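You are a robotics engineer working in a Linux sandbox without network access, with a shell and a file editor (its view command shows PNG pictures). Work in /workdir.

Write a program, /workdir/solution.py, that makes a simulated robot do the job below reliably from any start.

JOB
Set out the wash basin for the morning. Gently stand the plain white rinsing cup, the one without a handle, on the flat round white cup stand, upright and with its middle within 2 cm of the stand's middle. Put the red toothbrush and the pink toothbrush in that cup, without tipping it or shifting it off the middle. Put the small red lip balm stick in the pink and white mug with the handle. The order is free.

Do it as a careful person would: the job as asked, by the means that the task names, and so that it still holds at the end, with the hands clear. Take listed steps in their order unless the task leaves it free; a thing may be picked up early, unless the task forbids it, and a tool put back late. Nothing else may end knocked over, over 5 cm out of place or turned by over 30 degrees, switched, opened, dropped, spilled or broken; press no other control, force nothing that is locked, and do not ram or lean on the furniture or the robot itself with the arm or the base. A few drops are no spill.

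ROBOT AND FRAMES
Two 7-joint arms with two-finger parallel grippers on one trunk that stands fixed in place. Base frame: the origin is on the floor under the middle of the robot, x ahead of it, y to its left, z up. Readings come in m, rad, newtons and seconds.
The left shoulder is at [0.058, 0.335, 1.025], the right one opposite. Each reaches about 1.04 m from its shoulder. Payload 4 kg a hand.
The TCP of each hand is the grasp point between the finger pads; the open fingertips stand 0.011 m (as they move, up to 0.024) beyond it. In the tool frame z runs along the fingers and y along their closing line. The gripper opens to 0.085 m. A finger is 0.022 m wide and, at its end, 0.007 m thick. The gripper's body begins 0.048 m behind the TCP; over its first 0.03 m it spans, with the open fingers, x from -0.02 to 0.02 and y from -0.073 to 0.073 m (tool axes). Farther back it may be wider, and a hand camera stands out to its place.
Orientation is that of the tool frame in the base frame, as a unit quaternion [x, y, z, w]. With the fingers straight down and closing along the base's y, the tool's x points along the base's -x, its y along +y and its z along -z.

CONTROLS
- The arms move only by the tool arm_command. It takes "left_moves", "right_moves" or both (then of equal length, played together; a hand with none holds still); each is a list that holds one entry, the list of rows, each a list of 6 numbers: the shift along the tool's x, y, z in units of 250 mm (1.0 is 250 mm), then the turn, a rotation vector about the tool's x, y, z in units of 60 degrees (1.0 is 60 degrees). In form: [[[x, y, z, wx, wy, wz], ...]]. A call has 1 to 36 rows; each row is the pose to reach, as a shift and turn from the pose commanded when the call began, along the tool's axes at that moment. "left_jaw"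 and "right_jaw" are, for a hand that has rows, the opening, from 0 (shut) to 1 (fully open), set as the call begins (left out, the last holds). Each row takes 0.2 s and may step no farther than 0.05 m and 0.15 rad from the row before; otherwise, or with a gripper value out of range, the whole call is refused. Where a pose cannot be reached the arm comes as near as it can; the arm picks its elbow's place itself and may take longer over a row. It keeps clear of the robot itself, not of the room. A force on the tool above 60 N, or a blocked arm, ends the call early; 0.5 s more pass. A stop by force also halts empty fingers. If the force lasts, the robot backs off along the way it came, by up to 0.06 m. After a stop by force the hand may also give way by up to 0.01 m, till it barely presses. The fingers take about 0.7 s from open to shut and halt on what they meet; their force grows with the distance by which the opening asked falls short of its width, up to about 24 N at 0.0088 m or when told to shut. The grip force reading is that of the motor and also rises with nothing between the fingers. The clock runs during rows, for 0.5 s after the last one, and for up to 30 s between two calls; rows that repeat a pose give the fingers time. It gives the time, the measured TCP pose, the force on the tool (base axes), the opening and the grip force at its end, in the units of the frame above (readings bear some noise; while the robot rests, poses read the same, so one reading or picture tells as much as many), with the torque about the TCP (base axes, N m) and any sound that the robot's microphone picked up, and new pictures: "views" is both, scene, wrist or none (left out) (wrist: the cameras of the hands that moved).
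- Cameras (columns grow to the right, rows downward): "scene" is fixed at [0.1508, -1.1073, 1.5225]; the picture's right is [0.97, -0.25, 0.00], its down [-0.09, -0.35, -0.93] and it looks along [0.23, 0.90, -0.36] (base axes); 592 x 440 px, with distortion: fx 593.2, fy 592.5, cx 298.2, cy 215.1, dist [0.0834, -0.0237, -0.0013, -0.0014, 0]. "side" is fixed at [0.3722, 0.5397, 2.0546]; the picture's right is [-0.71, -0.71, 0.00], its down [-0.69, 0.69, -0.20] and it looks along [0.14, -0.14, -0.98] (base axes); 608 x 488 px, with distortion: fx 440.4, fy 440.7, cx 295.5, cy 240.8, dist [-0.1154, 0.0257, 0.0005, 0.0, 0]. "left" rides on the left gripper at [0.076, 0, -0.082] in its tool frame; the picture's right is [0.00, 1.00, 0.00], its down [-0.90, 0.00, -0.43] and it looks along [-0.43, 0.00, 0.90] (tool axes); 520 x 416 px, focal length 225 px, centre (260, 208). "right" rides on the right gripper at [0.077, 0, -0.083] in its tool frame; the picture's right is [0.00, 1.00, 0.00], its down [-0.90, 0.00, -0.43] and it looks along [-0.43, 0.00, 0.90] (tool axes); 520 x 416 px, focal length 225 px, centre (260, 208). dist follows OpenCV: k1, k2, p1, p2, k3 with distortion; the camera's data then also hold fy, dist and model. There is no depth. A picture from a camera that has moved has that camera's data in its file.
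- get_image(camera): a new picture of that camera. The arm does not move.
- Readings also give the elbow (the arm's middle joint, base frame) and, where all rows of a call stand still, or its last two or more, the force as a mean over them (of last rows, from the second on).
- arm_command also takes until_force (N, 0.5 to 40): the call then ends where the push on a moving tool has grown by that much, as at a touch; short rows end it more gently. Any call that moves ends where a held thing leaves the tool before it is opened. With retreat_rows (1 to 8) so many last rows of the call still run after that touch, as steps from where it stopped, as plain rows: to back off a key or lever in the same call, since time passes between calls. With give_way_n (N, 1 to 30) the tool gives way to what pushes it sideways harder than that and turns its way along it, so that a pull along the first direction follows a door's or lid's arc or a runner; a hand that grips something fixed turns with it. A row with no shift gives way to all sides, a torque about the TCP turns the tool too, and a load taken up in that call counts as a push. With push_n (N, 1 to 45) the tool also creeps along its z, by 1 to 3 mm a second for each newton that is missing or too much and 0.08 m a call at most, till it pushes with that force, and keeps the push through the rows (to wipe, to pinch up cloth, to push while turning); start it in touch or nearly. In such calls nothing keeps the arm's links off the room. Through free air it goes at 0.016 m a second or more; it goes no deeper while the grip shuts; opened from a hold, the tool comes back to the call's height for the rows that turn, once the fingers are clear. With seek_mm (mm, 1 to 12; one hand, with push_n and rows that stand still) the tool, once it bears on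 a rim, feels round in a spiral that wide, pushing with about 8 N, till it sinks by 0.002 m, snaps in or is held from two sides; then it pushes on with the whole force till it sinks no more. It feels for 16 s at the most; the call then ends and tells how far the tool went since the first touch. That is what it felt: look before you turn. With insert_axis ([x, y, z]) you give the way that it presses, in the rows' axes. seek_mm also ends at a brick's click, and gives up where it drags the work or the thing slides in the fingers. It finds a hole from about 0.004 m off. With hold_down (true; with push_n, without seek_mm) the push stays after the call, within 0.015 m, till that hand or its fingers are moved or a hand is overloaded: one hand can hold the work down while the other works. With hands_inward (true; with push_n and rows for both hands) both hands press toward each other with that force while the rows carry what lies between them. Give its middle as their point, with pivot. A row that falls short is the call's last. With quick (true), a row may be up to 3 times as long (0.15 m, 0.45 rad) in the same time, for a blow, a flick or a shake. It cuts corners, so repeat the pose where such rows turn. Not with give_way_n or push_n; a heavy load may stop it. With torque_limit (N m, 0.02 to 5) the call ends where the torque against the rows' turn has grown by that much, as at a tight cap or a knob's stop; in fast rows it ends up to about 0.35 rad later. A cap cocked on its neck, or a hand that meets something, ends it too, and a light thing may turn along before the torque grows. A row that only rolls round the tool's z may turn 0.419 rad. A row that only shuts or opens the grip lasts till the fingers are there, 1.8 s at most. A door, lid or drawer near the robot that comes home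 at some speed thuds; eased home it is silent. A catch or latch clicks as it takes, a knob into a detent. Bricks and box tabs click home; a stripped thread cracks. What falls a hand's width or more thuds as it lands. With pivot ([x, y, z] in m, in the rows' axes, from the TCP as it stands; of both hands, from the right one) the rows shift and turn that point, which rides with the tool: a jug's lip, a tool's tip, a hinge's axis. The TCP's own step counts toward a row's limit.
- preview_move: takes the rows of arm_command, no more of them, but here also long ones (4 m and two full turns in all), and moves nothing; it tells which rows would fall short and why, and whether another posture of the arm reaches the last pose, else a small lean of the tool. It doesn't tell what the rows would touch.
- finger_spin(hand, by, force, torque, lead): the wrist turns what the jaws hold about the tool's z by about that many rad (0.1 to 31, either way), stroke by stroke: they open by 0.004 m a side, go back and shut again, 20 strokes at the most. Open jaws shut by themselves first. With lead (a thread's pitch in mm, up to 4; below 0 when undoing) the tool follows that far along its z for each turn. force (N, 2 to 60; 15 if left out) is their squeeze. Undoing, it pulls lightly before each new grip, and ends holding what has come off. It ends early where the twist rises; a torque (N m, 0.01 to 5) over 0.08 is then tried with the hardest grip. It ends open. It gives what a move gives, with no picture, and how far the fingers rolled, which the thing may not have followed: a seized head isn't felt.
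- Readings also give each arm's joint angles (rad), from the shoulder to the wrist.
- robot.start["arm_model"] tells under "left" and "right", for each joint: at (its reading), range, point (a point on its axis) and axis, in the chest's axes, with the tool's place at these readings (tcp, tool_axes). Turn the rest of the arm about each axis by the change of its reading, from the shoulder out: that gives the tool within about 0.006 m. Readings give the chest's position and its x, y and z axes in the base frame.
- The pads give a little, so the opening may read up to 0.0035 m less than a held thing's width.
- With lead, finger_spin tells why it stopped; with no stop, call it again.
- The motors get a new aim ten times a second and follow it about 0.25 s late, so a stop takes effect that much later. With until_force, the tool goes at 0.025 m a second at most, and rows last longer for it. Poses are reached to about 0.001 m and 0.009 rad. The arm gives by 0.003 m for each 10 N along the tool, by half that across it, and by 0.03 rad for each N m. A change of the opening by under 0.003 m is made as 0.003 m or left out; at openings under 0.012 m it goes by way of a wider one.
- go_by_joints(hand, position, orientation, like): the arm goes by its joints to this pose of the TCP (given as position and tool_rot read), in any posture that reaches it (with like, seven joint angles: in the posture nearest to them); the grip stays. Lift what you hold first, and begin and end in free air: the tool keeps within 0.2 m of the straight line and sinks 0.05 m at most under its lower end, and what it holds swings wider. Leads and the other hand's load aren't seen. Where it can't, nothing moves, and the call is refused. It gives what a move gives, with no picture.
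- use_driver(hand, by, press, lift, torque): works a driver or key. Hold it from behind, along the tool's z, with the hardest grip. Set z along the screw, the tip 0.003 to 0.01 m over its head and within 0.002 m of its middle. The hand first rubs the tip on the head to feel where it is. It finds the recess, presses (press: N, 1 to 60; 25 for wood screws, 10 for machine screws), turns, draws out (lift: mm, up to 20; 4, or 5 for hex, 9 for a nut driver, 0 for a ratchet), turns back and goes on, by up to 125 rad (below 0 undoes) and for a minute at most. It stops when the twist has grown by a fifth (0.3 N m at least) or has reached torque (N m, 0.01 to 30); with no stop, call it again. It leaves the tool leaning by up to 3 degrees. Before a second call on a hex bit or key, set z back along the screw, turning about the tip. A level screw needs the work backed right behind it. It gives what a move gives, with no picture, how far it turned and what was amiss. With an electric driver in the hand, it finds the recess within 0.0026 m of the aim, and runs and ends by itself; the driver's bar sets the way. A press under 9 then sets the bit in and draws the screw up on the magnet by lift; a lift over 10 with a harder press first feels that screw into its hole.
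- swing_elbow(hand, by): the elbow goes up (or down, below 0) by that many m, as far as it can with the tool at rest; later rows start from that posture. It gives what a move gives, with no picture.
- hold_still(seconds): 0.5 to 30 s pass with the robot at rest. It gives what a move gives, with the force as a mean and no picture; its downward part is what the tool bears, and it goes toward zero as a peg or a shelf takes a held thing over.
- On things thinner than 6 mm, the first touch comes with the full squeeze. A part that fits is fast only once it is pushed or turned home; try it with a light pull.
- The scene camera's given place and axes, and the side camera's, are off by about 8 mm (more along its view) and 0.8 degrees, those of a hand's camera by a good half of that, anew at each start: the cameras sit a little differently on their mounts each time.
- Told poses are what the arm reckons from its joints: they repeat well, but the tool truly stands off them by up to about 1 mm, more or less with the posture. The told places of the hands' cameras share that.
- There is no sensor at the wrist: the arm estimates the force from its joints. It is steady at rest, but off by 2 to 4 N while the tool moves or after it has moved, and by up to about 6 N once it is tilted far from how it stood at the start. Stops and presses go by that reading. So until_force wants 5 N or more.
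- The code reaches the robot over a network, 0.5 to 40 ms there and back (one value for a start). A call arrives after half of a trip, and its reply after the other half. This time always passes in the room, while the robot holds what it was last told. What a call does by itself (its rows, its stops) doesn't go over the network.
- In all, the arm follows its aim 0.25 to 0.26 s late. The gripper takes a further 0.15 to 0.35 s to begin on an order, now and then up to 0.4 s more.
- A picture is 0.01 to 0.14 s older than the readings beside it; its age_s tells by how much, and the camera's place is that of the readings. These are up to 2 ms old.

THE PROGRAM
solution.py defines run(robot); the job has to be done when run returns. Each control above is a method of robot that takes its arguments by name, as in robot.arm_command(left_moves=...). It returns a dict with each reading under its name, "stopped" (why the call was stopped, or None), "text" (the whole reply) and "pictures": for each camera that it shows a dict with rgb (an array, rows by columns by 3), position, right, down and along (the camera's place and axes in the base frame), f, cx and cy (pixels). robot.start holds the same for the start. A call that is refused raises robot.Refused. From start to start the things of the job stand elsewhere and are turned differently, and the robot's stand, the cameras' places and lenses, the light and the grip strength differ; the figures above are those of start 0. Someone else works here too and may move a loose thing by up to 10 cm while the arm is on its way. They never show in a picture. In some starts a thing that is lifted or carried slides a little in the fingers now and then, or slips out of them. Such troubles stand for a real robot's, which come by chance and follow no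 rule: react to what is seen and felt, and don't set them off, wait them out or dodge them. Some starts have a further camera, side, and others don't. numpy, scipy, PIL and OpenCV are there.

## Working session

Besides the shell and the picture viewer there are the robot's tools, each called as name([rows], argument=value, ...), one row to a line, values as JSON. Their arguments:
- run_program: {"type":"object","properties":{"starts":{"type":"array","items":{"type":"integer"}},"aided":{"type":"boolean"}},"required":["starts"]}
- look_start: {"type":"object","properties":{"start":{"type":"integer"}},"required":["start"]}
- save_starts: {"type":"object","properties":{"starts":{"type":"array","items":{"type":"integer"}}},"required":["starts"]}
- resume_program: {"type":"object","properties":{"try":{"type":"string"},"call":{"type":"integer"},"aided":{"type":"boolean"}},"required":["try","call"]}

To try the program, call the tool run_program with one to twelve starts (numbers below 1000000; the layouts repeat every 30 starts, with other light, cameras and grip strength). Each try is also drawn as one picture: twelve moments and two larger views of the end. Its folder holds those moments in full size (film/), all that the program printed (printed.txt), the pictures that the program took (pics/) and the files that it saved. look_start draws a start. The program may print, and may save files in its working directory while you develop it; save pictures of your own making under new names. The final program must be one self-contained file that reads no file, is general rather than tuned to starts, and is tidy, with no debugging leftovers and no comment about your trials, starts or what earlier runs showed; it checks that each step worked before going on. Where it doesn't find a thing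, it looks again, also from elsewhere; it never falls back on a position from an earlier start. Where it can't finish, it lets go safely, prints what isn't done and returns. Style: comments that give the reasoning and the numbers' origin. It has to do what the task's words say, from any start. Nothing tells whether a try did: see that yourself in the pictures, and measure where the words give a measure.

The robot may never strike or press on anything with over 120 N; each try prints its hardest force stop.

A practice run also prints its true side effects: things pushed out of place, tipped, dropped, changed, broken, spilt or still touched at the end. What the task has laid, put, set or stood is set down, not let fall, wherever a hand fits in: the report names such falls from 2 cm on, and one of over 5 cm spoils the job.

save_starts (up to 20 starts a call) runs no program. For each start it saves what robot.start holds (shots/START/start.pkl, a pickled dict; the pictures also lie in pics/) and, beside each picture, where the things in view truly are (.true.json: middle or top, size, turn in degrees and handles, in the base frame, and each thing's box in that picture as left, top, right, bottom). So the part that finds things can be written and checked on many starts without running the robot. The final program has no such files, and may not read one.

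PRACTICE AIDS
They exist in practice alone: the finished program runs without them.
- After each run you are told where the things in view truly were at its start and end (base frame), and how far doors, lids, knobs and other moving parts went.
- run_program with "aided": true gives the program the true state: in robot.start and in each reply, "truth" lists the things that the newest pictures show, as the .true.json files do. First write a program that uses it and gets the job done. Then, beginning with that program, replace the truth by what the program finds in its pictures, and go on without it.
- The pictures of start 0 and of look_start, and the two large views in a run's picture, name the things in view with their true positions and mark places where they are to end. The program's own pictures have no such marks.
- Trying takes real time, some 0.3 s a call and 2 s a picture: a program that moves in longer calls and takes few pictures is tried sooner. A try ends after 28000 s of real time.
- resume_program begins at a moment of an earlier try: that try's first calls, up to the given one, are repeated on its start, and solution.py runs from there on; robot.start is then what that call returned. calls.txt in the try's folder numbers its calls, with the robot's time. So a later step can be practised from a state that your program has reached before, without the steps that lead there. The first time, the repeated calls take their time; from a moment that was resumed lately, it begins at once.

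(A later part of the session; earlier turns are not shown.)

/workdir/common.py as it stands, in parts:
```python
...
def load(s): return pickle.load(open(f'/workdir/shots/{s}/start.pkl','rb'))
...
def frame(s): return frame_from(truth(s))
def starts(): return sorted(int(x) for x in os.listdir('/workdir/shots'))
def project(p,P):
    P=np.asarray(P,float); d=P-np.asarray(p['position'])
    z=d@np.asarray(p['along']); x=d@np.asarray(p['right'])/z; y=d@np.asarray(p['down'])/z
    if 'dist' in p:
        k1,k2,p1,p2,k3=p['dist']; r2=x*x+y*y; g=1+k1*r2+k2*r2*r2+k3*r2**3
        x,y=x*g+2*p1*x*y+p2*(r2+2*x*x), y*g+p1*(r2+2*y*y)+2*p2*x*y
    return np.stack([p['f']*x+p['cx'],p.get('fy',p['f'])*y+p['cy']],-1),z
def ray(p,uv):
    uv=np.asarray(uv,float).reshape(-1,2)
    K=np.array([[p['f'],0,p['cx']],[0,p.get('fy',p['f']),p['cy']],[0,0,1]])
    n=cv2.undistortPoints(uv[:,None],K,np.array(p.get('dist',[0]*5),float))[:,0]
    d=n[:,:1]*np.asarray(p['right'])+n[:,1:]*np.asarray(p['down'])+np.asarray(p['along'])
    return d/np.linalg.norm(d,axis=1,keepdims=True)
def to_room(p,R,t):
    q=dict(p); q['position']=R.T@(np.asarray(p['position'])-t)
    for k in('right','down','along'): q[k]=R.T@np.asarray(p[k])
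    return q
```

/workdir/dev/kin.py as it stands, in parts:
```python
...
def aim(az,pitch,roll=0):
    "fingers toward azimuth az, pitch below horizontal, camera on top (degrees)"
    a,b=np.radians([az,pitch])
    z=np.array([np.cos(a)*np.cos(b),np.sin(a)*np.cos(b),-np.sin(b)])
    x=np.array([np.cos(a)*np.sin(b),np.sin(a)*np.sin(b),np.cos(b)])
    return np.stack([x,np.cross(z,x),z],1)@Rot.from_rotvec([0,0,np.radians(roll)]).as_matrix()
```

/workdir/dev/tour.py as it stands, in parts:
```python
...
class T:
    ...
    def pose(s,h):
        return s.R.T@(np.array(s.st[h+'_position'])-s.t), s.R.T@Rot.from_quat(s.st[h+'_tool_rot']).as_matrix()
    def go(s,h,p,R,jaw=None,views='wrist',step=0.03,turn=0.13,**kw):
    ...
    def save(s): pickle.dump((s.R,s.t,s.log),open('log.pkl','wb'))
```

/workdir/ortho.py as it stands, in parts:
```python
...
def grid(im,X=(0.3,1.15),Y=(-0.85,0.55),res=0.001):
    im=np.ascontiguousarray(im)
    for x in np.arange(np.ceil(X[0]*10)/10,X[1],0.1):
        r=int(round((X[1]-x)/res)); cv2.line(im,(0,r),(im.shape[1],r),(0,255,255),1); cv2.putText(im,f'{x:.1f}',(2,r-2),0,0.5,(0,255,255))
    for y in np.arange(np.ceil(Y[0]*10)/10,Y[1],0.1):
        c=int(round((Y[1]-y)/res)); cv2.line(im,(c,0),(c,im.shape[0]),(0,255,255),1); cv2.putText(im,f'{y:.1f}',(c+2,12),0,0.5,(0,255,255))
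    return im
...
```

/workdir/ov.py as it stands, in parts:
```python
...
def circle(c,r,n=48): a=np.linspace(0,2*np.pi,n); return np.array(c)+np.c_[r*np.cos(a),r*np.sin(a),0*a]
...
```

View /workdir/v/a.png

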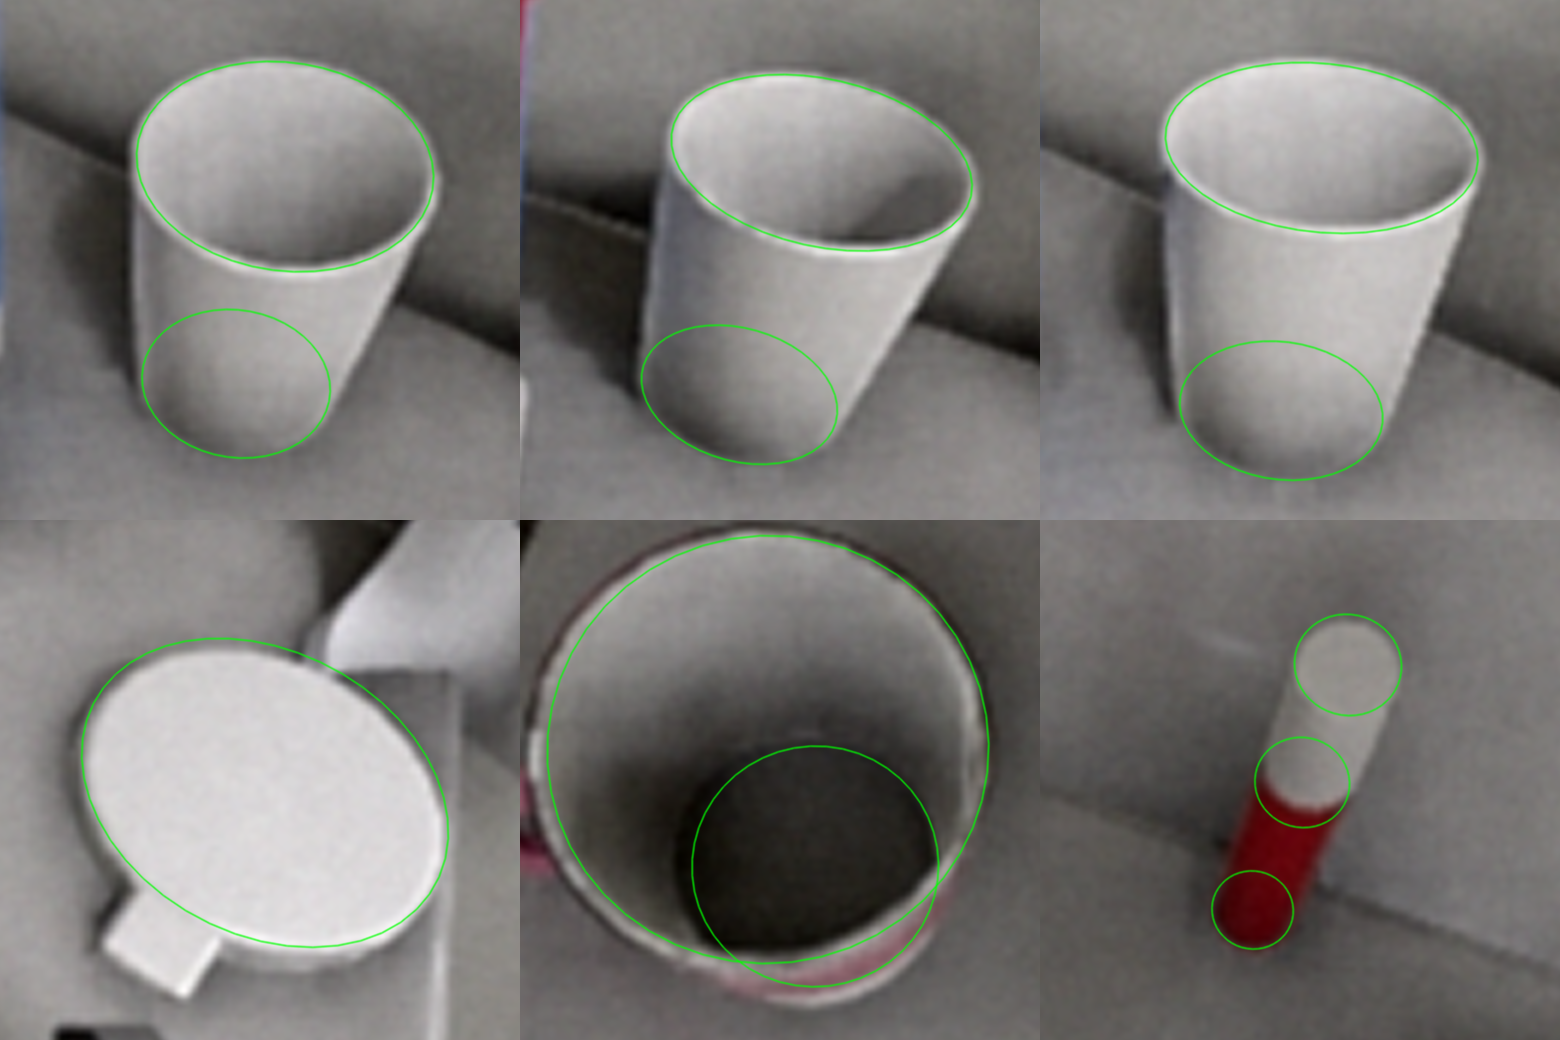

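View /workdir/v/b.png

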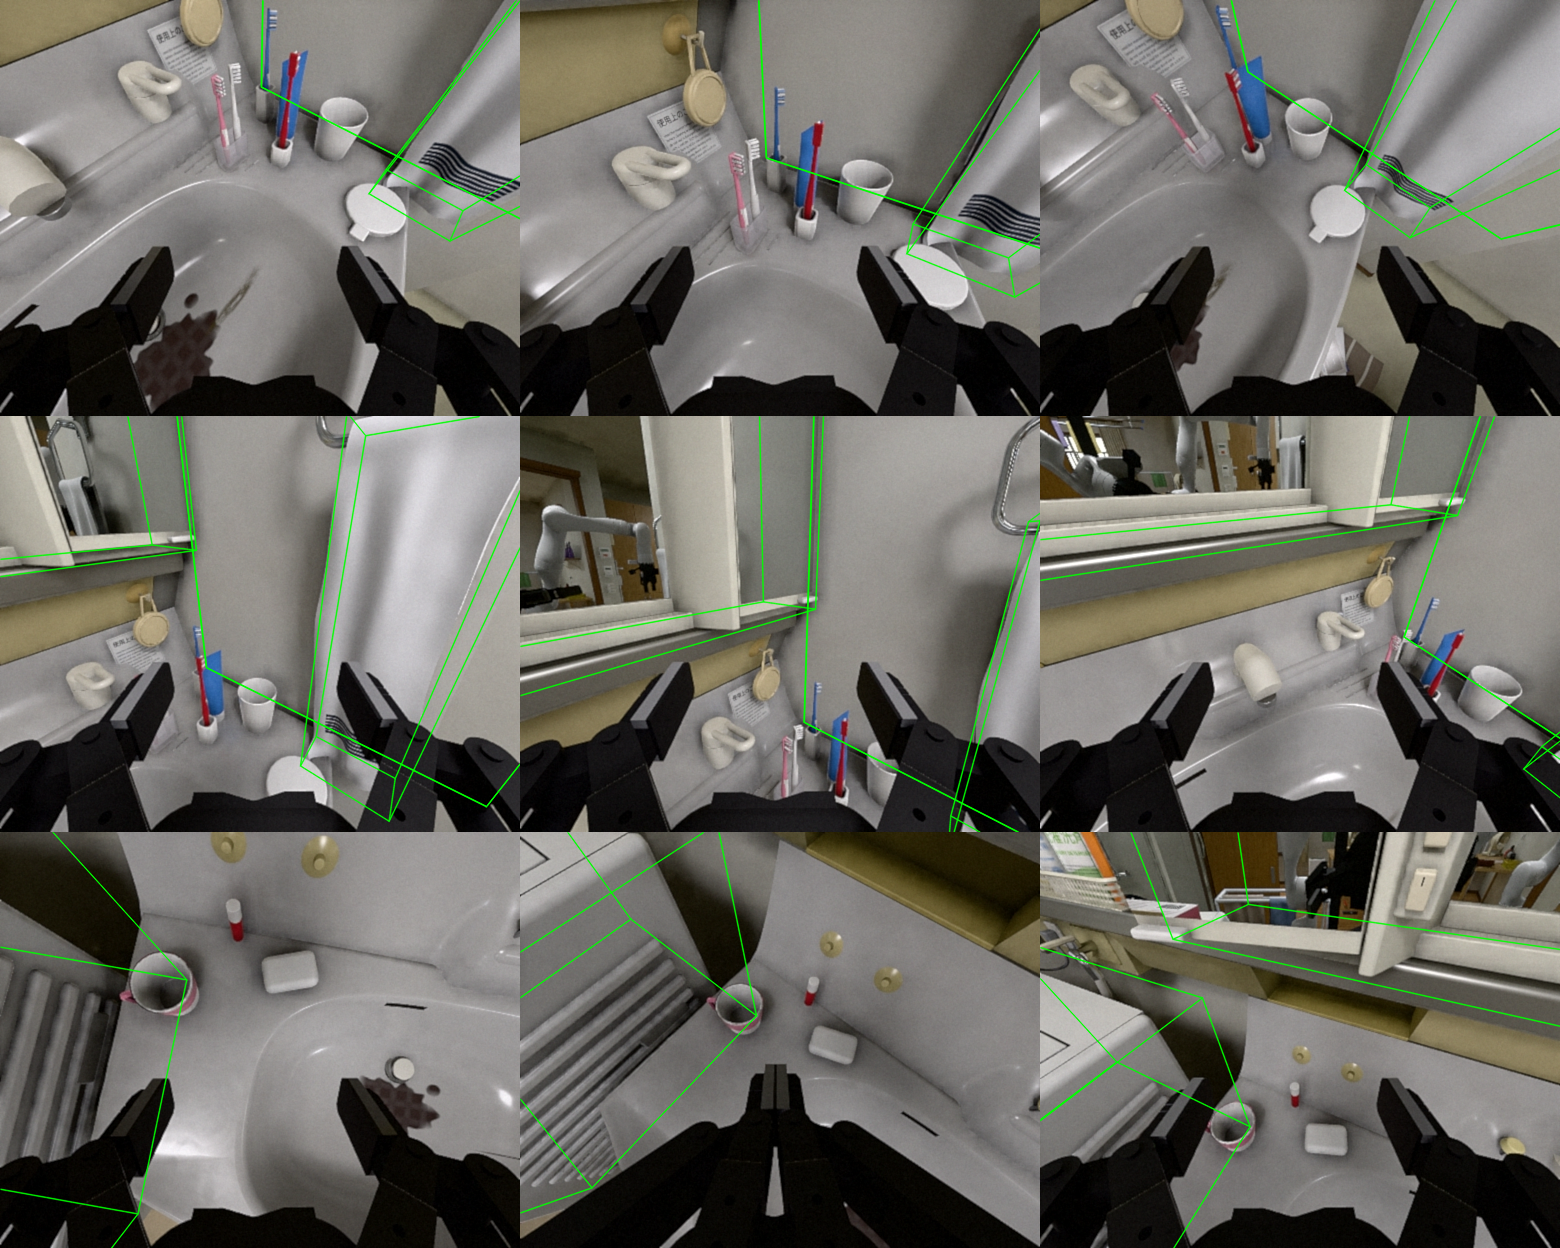

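```bash
cd /workdir; cat > dev/t2.py <<'E'
def run(robot):
    t=T(robot); h='right'
    def probe(h,p,R,d,name):
        t.go(h,p,R,views=None)
        p=np.array(p); d=np.array(d,float)
        t.go(h,p+d,R,views=None,until_force=6,step=0.004)
        q,Rq=t.pose(h); print('PROBE',name,np.round(q+Rq[:,2]*0.024,4),t.st['stopped'])
        t.go(h,p,R,views=None)
    t.go(h,[0.5,-0.3,1.1],aim(90,90),views=None)
    t.go(h,[0.55,-0.25,1.1],aim(0,90))
    t.go(h,[0.62,-0.25,1.05],aim(-10,60))
    t.go(h,[0.62,-0.33,1.0],aim(-50,35))
    t.go(h,[0.55,-0.40,1.0],aim(-20,35))
    t.go(h,[0.68,-0.38,0.98],aim(-50,20))
    t.go(h,[0.6,-0.42,0.97],aim(-30,50),jaw=0.5)
    t.go(h,[0.62,-0.48,1.0],aim(-55,45),jaw=0.25)
    t.go(h,[0.66,-0.55,1.02],aim(-60,45),jaw=0.0)
    probe(h,[0.68,-0.63,1.03],aim(-60,40),[0,-0.07,0],'wall')
    t.go(h,[0.6,-0.45,1.02],aim(-50,45),views=None)
    probe(h,[0.53,-0.55,0.98],aim(-55,40),[0,-0.09,0],'towel')
    t.go(h,[0.6,-0.4,1.0],aim(-30,70),views=None)
    probe(h,[0.65,-0.49,0.83],aim(0,80),[0,0,-0.05],'counter')
    t.go(h,[0.65,-0.3,0.9],aim(0,80),views=None)
    for x,y,z in[(0.67,-0.17,0.69),(0.67,-0.26,0.70),(0.67,-0.33,0.73),(0.67,-0.38,0.77),(0.67,-0.41,0.80),(0.67,-0.435,0.82),(0.77,-0.38,0.81),(0.76,-0.3,0.76),(0.74,-0.25,0.72),(0.61,-0.2,0.72),(0.56,-0.2,0.76),(0.53,-0.2,0.8),(0.58,-0.34,0.78),(0.79,-0.12,0.75),(0.82,-0.12,0.79)]:
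        t.go(h,[x,y,0.85],aim(0,80),views=None)
        probe(h,[x,y,z],aim(0,80),[0,0,-0.12],'bowl')
        t.go(h,[x,y,0.85],aim(0,80),views=None)
    t.go(h,[0.5,-0.35,1.05],aim(0,80),views=None,jaw=1)
    h='left'
    t.go(h,[0.55,0.0,1.1],aim(90,90),views=None)
    t.go(h,[0.6,0.05,1.05],aim(20,70))
    t.go(h,[0.62,0.15,1.1],aim(45,55))
    t.go(h,[0.55,0.15,1.2],aim(45,55))
    t.go(h,[0.7,0.1,1.1],aim(45,35))
    t.go(h,[0.7,0.15,1.05],aim(45,55))
    t.go(h,[0.68,0.25,0.95],aim(50,55),jaw=0)
    probe(h,[0.68,0.31,0.93],aim(50,55),[0,0.07,0],'washer')
    probe(h,[0.68,0.31,1.0],aim(50,55),[0,0.09,0],'washer')
    t.save()
E
cat dev/kin.py dev/tour.py dev/t2.py > solution.py
```

```text
(no output)
```

run_program(starts=[11], aided=true)

```text
start 11: the program crashed; ended at 224 s after 106 calls; force stops 0; side effects: none; picture: runs/004_start11/film.png
truly, at the start (base frame, m): rinsing cup middle [0.695, -0.605, 0.833], turned -90.0 degrees; cup stand middle [0.573, -0.528, 0.796], turned -90.0 degrees; toothbrush middle [0.751, -0.525, 0.885], turned 10.0 degrees; toothbrush middle [0.811, -0.455, 0.875], turned -90.0 degrees; lip balm stick middle [0.672, 0.209, 0.824], turned -53.0 degrees; gargling mug middle [0.765, 0.224, 0.82], turned -110.0 degrees; hand towel middle [0.523, -0.62, 1.028], its own corners [[0.577, -0.591, 0.791], [0.455, -0.616, 0.771], [0.455, -0.625, 0.836], [0.586, -0.633, 0.842]], 5% lying open
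truly, at the end (base frame, m): rinsing cup middle [0.695, -0.605, 0.833], turned -90.0 degrees; cup stand middle [0.573, -0.528, 0.796], turned -90.0 degrees; toothbrush middle [0.751, -0.525, 0.885], turned 10.0 degrees; toothbrush middle [0.811, -0.455, 0.875], turned -90.0 degrees; lip balm stick middle [0.672, 0.209, 0.824], turned -53.0 degrees; gargling mug middle [0.765, 0.224, 0.82], turned -110.0 degrees; hand towel middle [0.523, -0.62, 1.028], its own corners [[0.577, -0.591, 0.791], [0.455, -0.612, 0.766], [0.453, -0.628, 0.841], [0.587, -0.633, 0.845]], 6% lying open; toothbrush middle [0.813, -0.485, 0.875], turned -30.0 degrees; white toothbrush stand middle [0.75, -0.522, 0.812], turned -80.0 degrees; mirror heater switch middle [0.903, 0.078, 1.179], turned to -10.0 degrees (shut -10.0, open 10.0); toothpaste tube middle [0.775, -0.568, 0.867], turned -100.0 degrees; mirror light switch middle [0.903, 0.078, 1.214], turned to -10.0 degrees (shut -10.0, open 10.0); clear toothbrush stand middle [0.815, -0.468, 0.82], turned -90.0 degrees
truly, parts that move: drain knob slides from 0 (shut) to 24 (open) mm: -0 at the start, -0 to -0 on the way, -0 at the end; basin tap turns from 0 (shut) to 28 (open) degrees: -0 at the start, -0 to -0 on the way, -0 at the end; pop-up plug slides from 0 (shut) to 12 (open) mm: 12 at the start, 12 to 12 on the way, 12 at the end; left vanity door turns from 0 (shut) to 100 (open) degrees: 0 at the start, 0 to 0 on the way, 0 at the end; right vanity door turns from 0 (shut) to 86 (open) degrees: 0 at the start, 0 to 0 on the way, 0 at the end; mirror heater switch turns from -10 (shut) to 10 (open) degrees: -10 at the start, -10 to -10 on the way, -10 at the end; mirror light switch turns from -10 (shut) to 10 (open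) degrees: -10 at the start, -10 to -10 on the way, -10 at the end; small vanity drawer slides from 0 (shut) to 336 (open) mm: 0 at the start, 0 to 0 on the way, 0 at the end
] elbow [ 0.143 -0.342  1.437] F [-0.6, 0.9, -1.2] w 0.0851 clock 214.8 7.3
left [0.55 0.   1.1 ] err [-0.0346 -0.0097  0.0169] 0.5854 None q [0.319, 0.949, -1.573, 0.648, 1.164, 2.051, 3.06] elbow [0.384 0.235 1.275] F [0.1, -0.9, -0.4] w 0.0851 clock 217.8 5.4
left [0.6  0.05 1.05] err [-0.085  -0.0585  0.0658] 1.8228 None q [0.312, 0.949, -1.573, 0.658, 1.161, 2.047, 3.063] elbow [0.385 0.237 1.275] F [0.4, -1.2, -1.3] w 0.0851 clock 218.6 3.7
left [0.62 0.15 1.1 ] err [-0.1055 -0.1578  0.0157] 1.4641 None q [0.307, 0.946, -1.574, 0.675, 1.161, 2.042, 3.065] elbow [0.385 0.238 1.276] F [-0.3, -1.0, -2.2] w 0.0851 clock 219.3 2.2
left [0.55 0.15 1.2 ] err [-0.0361 -0.1569 -0.0853] 1.4617 None q [0.302, 0.946, -1.576, 0.684, 1.157, 2.039, 3.06] elbow [0.386 0.24  1.276] F [1.1, -1.1, -3.0] w 0.0851 clock 220.1 2.0
left [0.7 0.1 1.1] err [-0.1855 -0.106   0.0141] 1.6067 None q [0.3, 0.956, -1.607, 0.688, 1.185, 2.049, 3.061] elbow [0.389 0.24  1.272] F [0.8, -1.3, -1.0] w 0.0851 clock 220.8 2.1
left [0.7  0.15 1.05] err [-0.1852 -0.1547  0.0638] 1.4515 None q [0.291, 0.955, -1.607, 0.705, 1.185, 2.044, 3.056] elbow [0.389 0.244 1.273] F [0.6, -1.2, -0.8] w 0.0851 clock 221.5 2.1
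left [0.68 0.25 0.95] err [-0.165  -0.2524  0.1607] 1.3588 None q [0.288, 0.956, -1.604, 0.716, 1.183, 2.044, 3.068] elbow [0.388 0.245 1.273] F [0.1, -0.6, -1.0] w 0.0 clock 223.2 3.3
left [0.68 0.31 0.93] err [-0.1642 -0.3086  0.1786] 1.3509 None q [0.274, 0.97, -1.644, 0.733, 1.21, 2.051, 3.065] elbow [0.394 0.249 1.268] F [0.6, -2.4, -1.1] w 0.0 clock 223.9 1.7
Traceback (most recent call last):
  File "solution.py", line 96, in run
    probe(h,[0.68,0.31,0.93],aim(50,55),[0,0.07,0],'washer')
    ~~~~~^^^^^^^^^^^^^^^^^^^^^^^^^^^^^^^^^^^^^^^^^^^^^^^^^^^
  File "solution.py", line 65, in probe
    t.go(h,p+d,R,views=None,until_force=6,step=0.004)
    ~~~~^^^^^^^^^^^^^^^^^^^^^^^^^^^^^^^^^^^^^^^^^^^^^
  File "solution.py", line 57, in go
    s.keep(s.r.arm_command(**a,**kw)); p1,R1=s.pose(h)
           ~~~~~~~~~~~~~~~^^^^^^^^^^
Refused: the rows must be a list of 1 to 36 entries
```

```bash
cd /workdir; grep PROBE runs/004_start11/printed.txt; grep -v PROBE runs/004_start11/printed.txt | sed -n '1,20p' | cut -c1-200; python3 -c "
from common import *
for s in starts():
    d=load(s); print(s,d['left_joint angles'],d['right_joint angles'])" | head -33
```

```text
PROBE wall [ 0.6901 -0.6625  1.0145] stopped in row 7 (right hand): the force on the tool changed by as much as was asked; the commanded pose now lies on the row's line, as far along as the tool got
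PROBE towel [ 0.5413 -0.6549  0.9647] None
PROBE counter [ 0.6549 -0.4907  0.7913] stopped in row 7 (right hand): the force on the tool changed by as much as was asked; the commanded pose now lies on the row's line, as far along as the tool got
PROBE bowl [ 0.6741 -0.1708  0.6445] stopped in row 8 (right hand): the force on the tool changed by as much as was asked; the commanded pose now lies on the row's line, as far along as the tool got
PROBE bowl [ 0.6744 -0.2597  0.6444] stopped in row 10 (right hand): the force on the tool changed by as much as was asked; the commanded pose now lies on the row's line, as far along as the tool got
PROBE bowl [ 0.6744 -0.33    0.6445] stopped in row 19 (right hand): the force on the tool changed by as much as was asked; the commanded pose now lies on the row's line, as far along as the tool got
PROBE bowl [ 0.6744 -0.3795  0.656 ] stopped in row 25 (right hand): the force on the tool changed by as much as was asked; the commanded pose now lies on the row's line, as far along as the tool got
PROBE bowl [ 0.6768 -0.4064  0.7127] stopped in row 19 (right hand): the force on the tool changed by as much as was asked; the commanded pose now lies on the row's line, as far along as the tool got
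PROBE bowl [ 0.675  -0.4338  0.7444] stopped in row 16 (right hand): the force on the tool changed by as much as was asked; the commanded pose now lies on the row's line, as far along as the tool got
PROBE bowl [ 0.7748 -0.3792  0.7022] stopped in row 23 (right hand): the force on the tool changed by as much as was asked; the commanded pose now lies on the row's line, as far along as the tool got
PROBE bowl [ 0.7644 -0.3002  0.6444] stopped in row 26 (right hand): the force on the tool changed by as much as was asked; the commanded pose now lies on the row's line, as far along as the tool got
PROBE bowl [ 0.7445 -0.251   0.6446] stopped in row 16 (right hand): the force on the tool changed by as much as was asked; the commanded pose now lies on the row's line, as far along as the tool got
PROBE bowl [ 0.6136 -0.1995  0.6447] stopped in row 15 (right hand): the force on the tool changed by as much as was asked; the commanded pose now lies on the row's line, as far along as the tool got
PROBE bowl [ 0.5649 -0.2004  0.6524] stopped in row 24 (right hand): the force on the tool changed by as much as was asked; the commanded pose now lies on the row's line, as far along as the tool got
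PROBE bowl [ 0.5341 -0.1998  0.6935] stopped in row 24 (right hand): the force on the tool changed by as much as was asked; the commanded pose now lies on the row's line, as far along as the tool got
PROBE bowl [ 0.5869 -0.3389  0.6674] stopped in row 24 (right hand): the force on the tool changed by as much as was asked; the commanded pose now lies on the row's line, as far along as the tool got
PROBE bowl [ 0.7947 -0.1199  0.656 ] stopped in row 20 (right hand): the force on the tool changed by as much as was asked; the commanded pose now lies on the row's line, as far along as the tool got
PROBE bowl [ 0.8229 -0.1206  0.6821] stopped in row 26 (right hand): the force on the tool changed by as much as was asked; the commanded pose now lies on the row's line, as far along as the tool got
right [ 0.5 -0.3  1.1] err [-0.1293 -0.0995  0.0633] 1.4266 None q [-0.293, 0.016, -0.075, 1.468, 0.003, 1.658, -3.067] elbow [ 0.064 -0.337  1.446] F [1.1, 1.0, -0.6] w 0.0851 clock 1.0 2.7
right [ 0.55 -0.25  1.1 ] err [-0.1793 -0.1494  0.0632] 2.9994 None q [-0.295, 0.016, -0.075, 1.468, 0.003, 1.658, -3.065] elbow [ 0.064 -0.337  1.446] F [1.1, 1.0, -0.6] w 0.0851 clock 1.7 3.1
right [ 0.62 -0.25  1.05] err [0.0006 0.0001 0.0011] 0.0048 None q [-0.12, 0.354, -0.517, 1.597, 0.572, 0.833, -0.813] elbow [ 0.2   -0.353  1.421] F [-0.6, 1.0, 0.0] w 0.0851 clock 7.4 9.8
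right [ 0.62 -0.33  1.  ] err [0.0004 0.0034 0.0017] 0.0336 None q [0.602, 0.51, 0.22, 1.796, 1.129, 0.894, -2.042] elbow [ 0.233 -0.219  1.391] F [-1.4, 0.9, 0.1] w 0.0851 clock 9.5 6.1
right [ 0.55 -0.4   1.  ] err [-0.0001 -0.0004  0.0008] 0.0045 None q [0.171, 0.18, 0.124, 2.367, 2.347, 0.44, -2.648] elbow [ 0.136 -0.322  1.439] F [-0.3, 1.5, 0.1] w 0.0851 clock 11.8 4.6
right [ 0.68 -0.38  0.98] err [ 0.0003  0.0001 -0.0004] 0.0091 None q [0.529, 0.73, 0.232, 1.782, 1.531, 0.958, -2.457] elbow [ 0.306 -0.194  1.337] F [-0.8, 0.0, 0.6] w 0.0851 clock 13.8 3.7
right [ 0.6  -0.42  0.97] err [0.0001 0.0005 0.0005] 0.004 None q [-0.031, 0.339, -0.075, 1.986, 1.117, 0.417, -1.517] elbow [ 0.199 -0.34   1.422] F [-1.0, 1.0, 0.8] w 0.042 clock 16.0 5.2
right [ 0.62 -0.48  1.  ] err [-0.0003  0.      0.    ] 0.0058 None q [0.084, 0.449, 0.021, 1.754, 1.033, 0.775, -1.737] elbow [ 0.242 -0.321  1.404] F [0.4, 0.2, -1.0] w 0.0211 clock 17.7 4.4
right [ 0.66 -0.55  1.02] err [-0.0002  0.0003 -0.0001] 0.0034 None q [-0.045, 0.536, 0.026, 1.524, 0.913, 0.82, -1.543] elbow [ 0.273 -0.345  1.387] F [-1.2, 0.1, -0.8] w 0.0 clock 19.3 4.1
right [ 0.68 -0.63  1.03] err [ 0.0002  0.     -0.0001] 0.0041 None q [-0.148, 0.585, 0.063, 1.471, 1.005, 0.709, -1.531] elbow [ 0.288 -0.37   1.376] F [-1.6, 0.0, 0.2] w 0.0 clock 20.8 6.0
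right [ 0.68 -0.7   1.03] err [ 0.0009  0.0534 -0.0001] 0.0041 stopped in row 7 (right hand): the force on the tool changed by as much as was asked; the commanded pose now lies on the row's line, as f
right [ 0.68 -0.63  1.03] err [-0.0004 -0.0003  0.0002] 0.0024 None q [-0.147, 0.585, 0.07, 1.47, 0.997, 0.712, -1.517] elbow [ 0.289 -0.37   1.376] F [-1.3, -0.3, -0.4] w 0.0 clock 23.9 5.1
right [ 0.6  -0.45  1.02] err [-0.0011  0.     -0.0001] 0.0033 None q [0.126, 0.351, 0.012, 1.834, 1.028, 0.756, -1.695] elbow [ 0.203 -0.317  1.42 ] F [-0.5, 1.0, 1.3] w 0.0 clock 26.2 11.4
right [ 0.53 -0.55  0.98] err [-0.     -0.0003 -0.0006] 0.0044 None q [0.045, 0.328, 0.161, 2.135, 1.513, 0.571, -2.176] elbow [ 0.197 -0.329  1.423] F [-0.5, 0.5, -1.0] w 0.0 clock 28.1 7.0
right [ 0.53 -0.64  0.98] err [0.0007 0.0001 0.0002] 0.0044 None q [-0.147, 0.363, 0.244, 2.077, 1.689, 0.372, -2.168] elbow [ 0.208 -0.358  1.418] F [-1.4, 1.6, 0.9] w 0.0 clock 33.6 31.4
right [ 0.53 -0.55  0.98] err [-0.0005  0.0002 -0.0003] 0.0094 None q [0.045, 0.333, 0.152, 2.133, 1.513, 0.588, -2.175] elbow [ 0.197 -0.329  1.422] F [-1.8, 0.9, -0.9] w 0.0 clock 35.2 14.0
right [ 0.6 -0.4  1. ] err [0.0005 0.0001 0.0009] 0.007 None q [-0.485, 0.478, -0.672, 1.559, 0.595, 0.977, -0.899] elbow [ 0.225 -0.425  1.4  ] F [-0.1, 1.7, -1.0] w 0.0 clock 37.6 13.0
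right [ 0.65 -0.49  0.83] err [ 0.0004 -0.0008 -0.0005] 0.0077 None q [-0.667, 0.939, -0.738, 1.368, 0.702, 0.909, -0.197] elbow [ 0.319 -0.544  1.277] F [0.5, 0.4, 0.4] w 0.0 clock 39.9 5.1
right [ 0.65 -0.49  0.78] err [ 0.0008 -0.0006  0.0349] 0.0046 stopped in row 7 (right hand): the force on the tool changed by as much as was asked; the commanded pose now lies on the row's line, as f
right [ 0.65 -0.49  0.83] err [-0.0004  0.0002  0.    ] 0.0057 None q [-0.67, 0.941, -0.749, 1.37, 0.71, 0.915, -0.204] elbow [ 0.319 -0.546  1.276] F [0.4, 0.6, -0.9] w 0.0 clock 42.9 2.7
0 [-0.372, -0.017, -0.086, 1.468, -0.003, 1.688, -2.852] [0.424, 0.091, 0.796, 1.574, -0.065, 1.504, -2.768]
1 [0.761, 0.354, 1.524, 1.567, -0.354, 1.557, -2.375] [0.218, 0.478, 0.874, 1.316, -0.361, 1.51, -2.52]
2 [1.923, -0.564, 1.278, 1.489, 0.553, 1.796, 2.585] [0.796, 0.333, 0.003, 1.255, -0.002, 1.552, 2.351]
3 [0.389, 0.209, 0.979, 1.487, -0.173, 1.536, -2.555] [0.216, 0.487, 0.915, 1.312, -0.38, 1.52, -2.485]
4 [0.033, 0.159, 0.581, 1.445, -0.087, 1.562, -2.599] [0.223, 0.476, 0.92, 1.225, -0.375, 1.609, -2.519]
5 [1.927, -0.534, 1.292, 1.424, 0.532, 1.836, 2.618] [0.869, 0.36, 0.082, 1.215, -0.028, 1.569, 2.349]
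6 [-0.508, -0.014, 0.026, 1.515, 0.002, 1.639, -2.608] [0.866, 0.424, -0.002, 1.248, 0.0, 1.468, 2.276]
7 [0.12, 0.178, 0.728, 1.367, -0.119, 1.641, -2.548] [0.204, 0.48, 0.925, 1.243, -0.377, 1.593, -2.489]
8 [0.077, 0.199, 0.51, 1.344, -0.098, 1.625, -2.723] [0.229, 0.483, 0.934, 1.257, -0.384, 1.581, -2.499]
9 [0.34, 0.061, 0.517, 1.339, -0.031, 1.747, -2.971] [0.845, 0.354, 0.047, 1.265, -0.014, 1.517, 2.346]
10 [0.621, 0.482, -0.031, 0.81, 0.014, 1.85, 2.496] [0.41, 0.272, 0.937, 1.37, -0.218, 1.606, -2.639]
11 [0.738, 0.581, 0.03, 0.724, -0.016, 1.836, 2.424] [-0.318, -0.007, -0.056, 1.473, 0.0, 1.677, -2.88]
12 [-0.005, 0.112, 0.49, 1.508, -0.052, 1.534, -2.646] [0.833, 0.347, 0.044, 1.134, -0.016, 1.66, 2.351]
13 [0.419, 0.639, -0.269, 0.852, 0.161, 1.669, 2.52] [0.473, 0.272, 1.11, 1.337, -0.244, 1.677, -2.546]
14 [-0.443, -0.065, -0.033, 1.45, -0.002, 1.758, -2.73] [0.74, 0.141, 1.201, 1.368, -0.131, 1.721, -2.705]
15 [-0.209, 0.354, 0.545, 1.398, -0.182, 1.438, -2.393] [0.824, 0.368, 0.0, 1.155, -0.002, 1.62, 2.321]
16 [-0.068, 0.009, 0.145, 1.506, -0.002, 1.627, -2.929] [0.431, 0.091, 0.843, 1.553, -0.068, 1.527, -2.728]
17 [0.155, 0.136, 0.744, 1.382, -0.093, 1.658, -2.566] [0.354, 0.091, 0.747, 1.599, -0.061, 1.475, -2.745]
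18 [0.148, 0.141, 0.717, 1.412, -0.093, 1.621, -2.583] [0.216, 0.497, 0.949, 1.316, -0.398, 1.522, -2.45]
19 [-0.468, -0.045, -0.098, 1.424, -0.003, 1.763, -2.772] [0.866, 0.386, 0.054, 1.311, -0.023, 1.445, 2.328]
20 [0.7, 0.209, 0.019, 1.227, -0.003, 1.703, 2.461] [-0.965, 0.079, 0.052, 1.611, -0.003, 1.452, -2.124]
21 [-0.115, 0.127, 0.134, 1.438, -0.019, 1.576, -2.896] [0.204, 0.463, 0.859, 1.227, -0.344, 1.597, -2.555]
22 [0.169, 0.182, 0.668, 1.497, -0.113, 1.503, -2.642] [0.834, 0.358, 0.038, 1.349, -0.014, 1.433, 2.344]
23 [0.291, 0.166, 0.894, 1.391, -0.129, 1.644, -2.555] [0.836, 0.358, 0.044, 1.353, -0.014, 1.431, 2.347]
24 [1.192, 0.225, 1.723, 1.433, -0.225, 1.738, -2.646] [0.469, 0.098, 0.953, 1.484, -0.079, 1.602, -2.663]
25 [0.719, 0.3, 1.403, 1.414, -0.298, 1.669, -2.494] [0.794, 0.342, 0.002, 1.379, 0.0, 1.422, 2.349]
26 [0.026, 0.035, 0.209, 1.398, -0.007, 1.71, -2.96] [0.84, 0.358, 0.042, 1.349, -0.014, 1.433, 2.346]
27 [1.241, 0.225, 1.819, 1.456, -0.222, 1.738, -2.597] [0.211, 0.478, 0.88, 1.316, -0.363, 1.51, -2.508]
28 [0.106, 0.028, 0.309, 1.372, -0.009, 1.744, -2.941] [0.864, 0.379, 0.056, 1.319, -0.021, 1.445, 2.334]
29 [-0.045, 0.154, 0.422, 1.41, -0.063, 1.592, -2.679] [0.86, 0.377, 0.047, 1.222, -0.017, 1.541, 2.325]
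30 [-0.248, 0.061, 0.34, 1.529, -0.023, 1.555, -2.557] [0.897, 0.241, 1.532, 1.456, -0.243, 1.672, -2.532]
31 [0.133, 0.321, 0.894, 1.395, -0.25, 1.541, -2.398] [0.34, 0.087, 0.724, 1.587, -0.059, 1.491, -2.754]
60 [-1.009, -0.065, -0.539, 1.47, -0.035, 1.728, -2.677] [0.859, 0.408, 0.009, 1.274, -0.005, 1.457, 2.293]
```

```bash
cd /workdir; mkdir -p src; cat > src/a_geom.py <<'E'
"""Sets out the wash basin: cup on its stand, two toothbrushes in it, lip balm in the mug.

The program finds the basin in the pictures and works in the basin's frame: origin on the
floor under the middle of the bowl, x towards the mirror, y to the left, z up, in metres.
Each step starts from a fresh look and ends with one, so a thing that was moved or has
slipped is simply taken up again from where it is seen.
"""
from dataclasses import dataclass

import cv2
import numpy as np
from scipy import ndimage
from scipy.optimize import least_squares
from scipy.spatial.transform import Rotation

UP = np.array([0.0, 0.0, 1.0])


class Setback(Exception):
    """A step did not go as planned; the hand is empty and the step may be tried anew."""


# ---------------------------------------------------------------- poses

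def unit(v):
    v = np.asarray(v, float)
    return v / np.maximum(np.linalg.norm(v, axis=-1, keepdims=True), 1e-12)


def turn(rotation_vector):
    v = np.asarray(rotation_vector, float)
    return Rotation.from_rotvec(v.reshape(-1, 3)).as_matrix().reshape(v.shape[:-1] + (3, 3))


def turn_of(matrix):
    return Rotation.from_matrix(matrix.reshape(-1, 3, 3)).as_rotvec().reshape(matrix.shape[:-1])


def turn_between(a, b):
    """The least turn that brings direction a to direction b."""
    axis = np.cross(a, b)
    angle = np.arctan2(np.linalg.norm(axis, axis=-1), np.sum(a * b, axis=-1))
    return turn(unit(axis) * angle[..., None])


def make_pose(position, axes=np.eye(3)):
    """4 x 4 pose(s); like the other helpers it takes whole arrays of them."""
    position = np.asarray(position, float)
    pose = np.zeros(np.broadcast_shapes(position.shape[:-1], axes.shape[:-2]) + (4, 4))
    pose[..., :3, :3], pose[..., :3, 3], pose[..., 3, 3] = axes, position, 1.0
    return pose


def carry(pose, points):
    """Points (n, 3) given in a pose's axes, seen from outside: (..., n, 3)."""
    return np.asarray(points) @ np.swapaxes(pose[..., :3, :3], -1, -2) + pose[..., None, :3, 3]


def shifted(pose, by):
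    return make_pose(pose[..., :3, 3] + by, pose[..., :3, :3])


def backed(pose, distance):
    """The tool drawn back along its fingers."""
    return shifted(pose, -distance * pose[..., :3, 2])


def between(a, b, shares):
    """Poses on the straight way from a to b: (..., len(shares), 4, 4)."""
    shares = np.asarray(shares, float)[:, None]
    a, b = a[..., None, :, :], b[..., None, :, :]
    swing = turn_of(np.swapaxes(a[..., :3, :3], -1, -2) @ b[..., :3, :3])
    return make_pose(a[..., :3, 3] + shares * (b - a)[..., :3, 3], a[..., :3, :3] @ turn(shares * swing))


def level(heading):
    """The level direction with this heading (degrees from x)."""
    heading = np.radians(heading)
    return np.stack([np.cos(heading), np.sin(heading), 0 * heading], -1)


def heading_of(direction):
    return np.degrees(np.arctan2(direction[..., 1], direction[..., 0]))


def aim(heading, pitch):
    """Tool axes with the fingers pitched down by so many degrees, jaws level, camera on top."""
    ahead, pitch = level(heading), np.radians(np.asarray(pitch, float))[..., None]
    z = ahead * np.cos(pitch) - UP * np.sin(pitch)
    x = ahead * np.sin(pitch) + UP * np.cos(pitch)
    return np.stack([x, np.cross(z, x), z], -1)


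def combinations(*values):
    return [grid.ravel() for grid in np.meshgrid(*values, indexing='ij')]


# ---------------------------------------------------------------- shapes
# A shape is a function that tells how far points are from it.

def box(x, y, z):
    low, high = np.array([x, y, z], float).T

    def distance(p):
        out = np.maximum(low - p, p - high)
        return np.linalg.norm(np.maximum(out, 0), axis=-1) + np.minimum(out.max(-1), 0)
    return distance


def rod(a, b, radius):
    a, along = np.asarray(a, float), np.subtract(b, a)

    def distance(p):
        share = np.clip((p - a) @ along / (along @ along), 0, 1)
        return np.linalg.norm(p - a - share[..., None] * along, axis=-1) - radius
    return distance


def turned_shape(foot, axis, profile, wall):
    """A hollow round thing, from its wall's line as (radius, height) points."""
    pieces = [rod(a, b, wall / 2) for a, b in zip(profile, profile[1:])]

    def distance(p):
        height = (p - foot) @ axis
        radius = np.linalg.norm(p - foot - height[..., None] * axis, axis=-1)
        return np.min([piece(np.stack([radius, height], -1)) for piece in pieces], axis=0)
    return distance


def clearance(centres, radii, shapes):
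    """The least gap between a set of balls (..., n, 3) and the shapes."""
    return np.min([(shape(centres) - radii).min(-1) for shape in shapes], axis=0)


# ---------------------------------------------------------------- the basin and what is round it
# Measured by triangulation with the hand camera; counter, bowl and wall also by touch.

COUNTER = 0.790
BOWL_FLOOR = 0.643


def bowl_share(p):
    """0 in the middle of the bowl, 1 on its rim, a rounded oblong of 0.38 by 0.58 m."""
    return np.cbrt(np.abs(p[..., 0] / 0.192) ** 3 + np.abs(p[..., 1] / 0.288) ** 3)


def surface_height(p):
    """The bowl's floor is flat over its inner 55 % and then curves up to the counter."""
    return BOWL_FLOOR + (COUNTER - BOWL_FLOOR) * np.clip((bowl_share(p) - 0.55) / 0.45, 0, 1) ** 2.2


def front_edge(y):
    """The counter's front bows out towards the user."""
    return -0.238 + np.interp(np.abs(y), [0, 0.1, 0.2, 0.3, 0.4, 0.5], [0, 0.007, 0.027, 0.057, 0.09, 0.123])


def on_basin(p, margin=0.0):
    x, y = p[..., 0], p[..., 1]
    return (x > front_edge(y) + margin) & (x < 0.26 - margin) & (np.abs(y) < 0.5 - margin)


def basin_top(p):
    """Height over the counter or bowl; on the bowl's steep wall the true gap is about half of it."""
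    share = bowl_share(p)
    over = (p[..., 2] - surface_height(p)) * np.where((share > 0.7) & (share < 1), 0.55, 1.0)
    return np.maximum(over, front_edge(p[..., 1]) - p[..., 0])


def splashback(p):
    """It leans back by 30 degrees from the counter's rear edge."""
    return (0.25 - p[..., 0]) * 0.866 + (p[..., 2] - COUNTER) * 0.5


ROOM = [
    basin_top,
    splashback,
    box((0.31, 1), (-1, 1), (0, 3)),                     # back wall
    box((-0.37, 1), (-1, -0.501), (0, 3)),               # side wall
    box((-0.225, -0.082), (-0.6, -0.425), (0.74, 1.27)),  # hanging towel
    box((-0.26, -0.045), (-0.6, -0.435), (1.22, 1.45)),  # towel ring
    box((-0.50, 0.3), (0.522, 1.2), (0, 1.04)),          # washing machine
    box((-0.30, 0.1), (0.57, 1.2), (1.0, 1.13)),         # tissue box on it
    box((0.21, 1), (-1, 1), (1.10, 3)),                  # mirror cabinet
    box((0.16, 1), (0.26, 0.51), (1.11, 3)),             # its left door, which stands ajar
    box((0.225, 1), (-0.33, 0.06), (0, 0.875)),          # ledge of the tap
    rod((0.185, -0.064, 0.912), (0.28, -0.064, 0.92), 0.033),   # spout
    rod((0.205, -0.268, 0.93), (0.28, -0.268, 0.91), 0.028),    # tap lever
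    rod((0.263, 0.022, 0.86), (0.263, 0.022, 0.89), 0.015),     # drain knob
    rod((0.281, -0.392, 0.948), (0.29, -0.392, 1.0), 0.04),     # hanging sponge
    # Keep-out zones for the toiletries that are no part of the job.
    rod((0.105, -0.398, 0.80), (0.105, -0.398, 0.89), 0.019),   # toothpaste tube
    box((0.097, 0.113), (-0.425, -0.371), (0.87, 0.946)),       # its flat end
    rod((0.171, -0.430, 0.80), (0.171, -0.430, 0.965), 0.012),  # blue toothbrush
    rod((0.143, -0.316, 0.80), (0.144, -0.317, 0.947), 0.007),  # white toothbrush
    box((0.162, 0.236), (0.225, 0.315), (0.7, 0.815)),          # soap
]


# ---------------------------------------------------------------- the things of the job

@dataclass(frozen=True)
class Kind:
    """Measures of a thing: length from foot to top, radius at the foot and at the top."""
    name: str
    length: float
    foot_radius: float
    top_radius: float
    floor: float = 0.0      # height of a vessel's inner floor; 0 for a solid thing


CUP = Kind('rinsing cup', 0.085, 0.028, 0.0365, floor=0.005)
MUG = Kind('mug', 0.060, 0.028, 0.036, floor=0.005)
STAND = Kind('cup stand', 0.012, 0.046, 0.046)
RED = Kind('red toothbrush', 0.175, 0.006, 0.006)
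PINK = Kind('pink toothbrush', 0.155, 0.006, 0.006)
BALM = Kind('lip balm', 0.068, 0.0085, 0.0085)


@dataclass
class Thing:
    """Every thing of the job is round or thin, so its foot and its axis tell how it lies."""
    kind: Kind
    foot: np.ndarray
    axis: np.ndarray

    def at(self, height):
        return self.foot + np.multiply.outer(height, self.axis)

    @property
    def top(self):
        return self.at(self.kind.length)

    @property
    def middle(self):
        return self.at(self.kind.length / 2)

    @property
    def tilt(self):
        return np.degrees(np.arccos(np.clip(self.axis[2], -1, 1)))

    def moved(self, pose):
        return Thing(self.kind, carry(pose, [self.foot])[0], pose[:3, :3] @ self.axis)

    def apart(self, other):
        return max(np.linalg.norm(self.foot - other.foot), np.linalg.norm(self.top - other.top))

    def ring(self, height, radius, count=48):
        """Points round the axis, and the outward direction at each."""
        outward = level(np.arange(count) * 360 / count) @ turn_between(UP, self.axis).T
        return self.at(height) + radius * outward, outward

    def shape(self):
        kind = self.kind
        if kind.floor:
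            profile = [(0, 0.003), (kind.foot_radius - 0.002, 0.003), (kind.top_radius - 0.002, kind.length - 0.002)]
            return turned_shape(self.foot, self.axis, profile, 0.004)
        if kind is STAND:
            return turned_shape(self.foot, self.axis, [(0, 0.006), (kind.top_radius - 0.006, 0.006)], kind.length)
        radius = kind.top_radius
        return rod(self.at(radius / 2), self.at(kind.length - radius / 2), radius)

    def balls(self):
        """The thing as rows of x, y, z, radius, for when it rides in the hand."""
        kind = self.kind
        if kind.floor:
            rings = [self.ring(0.003 + share * (kind.length - 0.006), radius - 0.003, 16)[0] for share, radius
                     in zip((0, 0.5, 1), np.linspace(kind.foot_radius, kind.top_radius, 3))]
            return np.c_[np.vstack(rings), np.full(48, 0.003)]
        radius = kind.top_radius
        centres = self.at(np.arange(radius, kind.length, 0.012))
        return np.c_[centres, np.full(len(centres), radius)]
E
cat > src/b_arm.py <<'E'


# ---------------------------------------------------------------- the arms

FULL_OPENING = 0.085
UPPER_ARM, FOREARM, WRIST_TO_TCP = 0.421, 0.314, 0.310     # from the arm model's joint points
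LINK_RADIUS = 0.055


def fingertip(opening):
    """How far the tips stand beyond the TCP: they swing on links of 57 mm (0.011 open, 0.024 shut)."""
    return np.sqrt(0.0572 ** 2 - (opening / 2 - 0.0048) ** 2) - 0.033


def hand_balls(opening):
    """Fingers, palm, camera and wrist as rows of x, y, z, radius in the tool's axes.

    The measures come from the robot's description and from its pictures.
    """
    inner, tip = opening / 2, fingertip(opening)
    knuckle = np.array([inner + 0.008, tip - 0.048])
    heel = knuckle + (0.018, -0.007)
    crank = np.array([0.055, -0.067]) + np.array([0.007, -0.024]) * opening / FULL_OPENING
    links = [((inner + 0.0035, tip - 0.0035), (inner + 0.0035, tip - 0.034), 5, (-0.0075, 0, 0.0075), 0.0035),
             ((inner + 0.008, tip - 0.014), knuckle + (0.002, 0.008), 3, (0,), 0.007),
             (knuckle, (0.0127, -0.081), 5, (-0.013, 0, 0.013), 0.0065),
             (heel, crank, 5, (-0.007, 0.007), 0.007)]
    balls = [(x, side * y, z, radius) for a, b, count, xs, radius in links
             for y, z in np.linspace(a, b, count) for x in xs for side in (-1, 1)]
    balls += [(0, y, -0.056, 0.008) for y in (-0.009, 0, 0.009)]                          # palm plate
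    balls += [(x, y, -0.086, 0.02) for x in (-0.017, 0.017) for y in (-0.02, 0.02)]       # palm
    balls += [(0, 0, -0.11, 0.04), (0, 0, -0.14, 0.043), (-0.047, 0, -0.107, 0.022)]      # body, plug
    balls += [(0, 0, z, 0.048) for z in (-0.18, -0.22, -0.26)] + [(0, 0, -WRIST_TO_TCP, 0.065)]
    balls += [(0.086, 0, -0.098, 0.026), (0.055, 0, -0.112, 0.016)]                       # camera, bracket
    balls += [(0.058, y, -0.158, 0.02) for y in (-0.03, 0, 0.03)]                         # wrist housing
    return np.array(balls)


class Chain:
    """One arm's joints in the base frame, built from the robot's own arm model."""

    def __init__(self, start, name):
        model = start['arm_model'][name]
        chest = make_pose(start['chest position'], np.array(start['chest axes'], float).T)
        self.zero, self.limits = np.array(model['at']), np.array(model['range'])
        self.points = carry(chest, model['point'])
        self.axes = unit(np.array(model['axis']) @ chest[:3, :3].T)
        self.tool = chest @ make_pose(model['tcp'], Rotation.from_matrix(np.array(model['tool_axes']).T).as_matrix())

    def forward(self, angles):
        """The tool's pose, and a point and the axis of each joint."""
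        pose, points, axes = np.eye(4), [], []
        for point, axis, spin in zip(self.points, self.axes, turn(self.axes * (angles - self.zero)[:, None])):
            points.append(pose[:3, :3] @ point + pose[:3, 3])
            axes.append(pose[:3, :3] @ axis)
            pose = pose @ make_pose(point - spin @ point, spin)
        return pose @ self.tool, np.array(points), np.array(axes)

    def solve(self, goal, angles):
        """The least change of the joints that reaches the goal, as the arm itself does; None if none."""
        for _ in range(60):
            pose, points, axes = self.forward(angles)
            miss = np.r_[goal[:3, 3] - pose[:3, 3], 0.3 * turn_of(goal[:3, :3] @ pose[:3, :3].T)]
            if np.linalg.norm(miss) < 5e-4:
                return angles
            jacobian = np.vstack([np.cross(axes, pose[:3, 3] - points).T, 0.3 * axes.T])
            step = jacobian.T @ np.linalg.solve(jacobian @ jacobian.T + 1e-4 * np.eye(6), miss)
            angles = np.clip(angles + step * min(1, 0.3 / np.abs(step).max()), *self.limits.T)
        return None
E
cat > build.sh <<'E'
#!/bin/bash
# build.sh [extra dev files]: solution.py = the src parts (+ extras)
cd /workdir; cat src/[a-z]_*.py "$@" > solution.py; python3 -m py_compile solution.py && wc -l solution.py
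E
chmod +x build.sh; ./build.sh; python3 - <<'E'
import solution as S, numpy as np, cv2
from common import *
from scipy.spatial.transform import Rotation as Rot
L=[]
for s,h,k in((24,'right',3),(17,'right',3),(10,'right',3),(22,'right',4),(8,'right',3),(21,'left',5)):
    d=load(s); p=d['pictures']['scene']; T=S.make_pose(d[h+'_position'],Rot.from_quat(d[h+'_tool_rot']).as_matrix())
    b=S.hand_balls(0.085); uv,z=project(p,S.carry(T,b[:,:3]))
    im=cv2.resize((255*(p['rgb'][...,::-1]/255)**0.6).astype('u1'),None,fx=k,fy=k)
    for u,zz,r in zip(uv,z,b[:,3]): cv2.circle(im,tuple((u*k).astype(int)),int(r*p['f']/zz*k),(0,255,0),1)
    c=project(p,S.carry(T,[[0.01,0,-0.08]]))[0][0]*k
    L.append(cv2.getRectSubPix(im,(600,700),tuple(c)))
cv2.imwrite('v/a.png',np.vstack([np.hstack(L[:3]),np.hstack(L[3:])]))
for s,u,v in((10,115,90),(20,140,128),(13,113,72)):
    R,t,a=frame(s); p=to_room(load(s)['pictures']['left'],R,t); d=ray(p,[u,v])[0]; print(p['position']+d*(0.03-p['position'][2])/d[2])
E
```

```text
340 solution.py
[ 0.33341067 -0.66779999  0.03      ]
[ 0.31725713 -0.64240781  0.03      ]
[ 0.30381559 -0.64063779  0.03      ]
```

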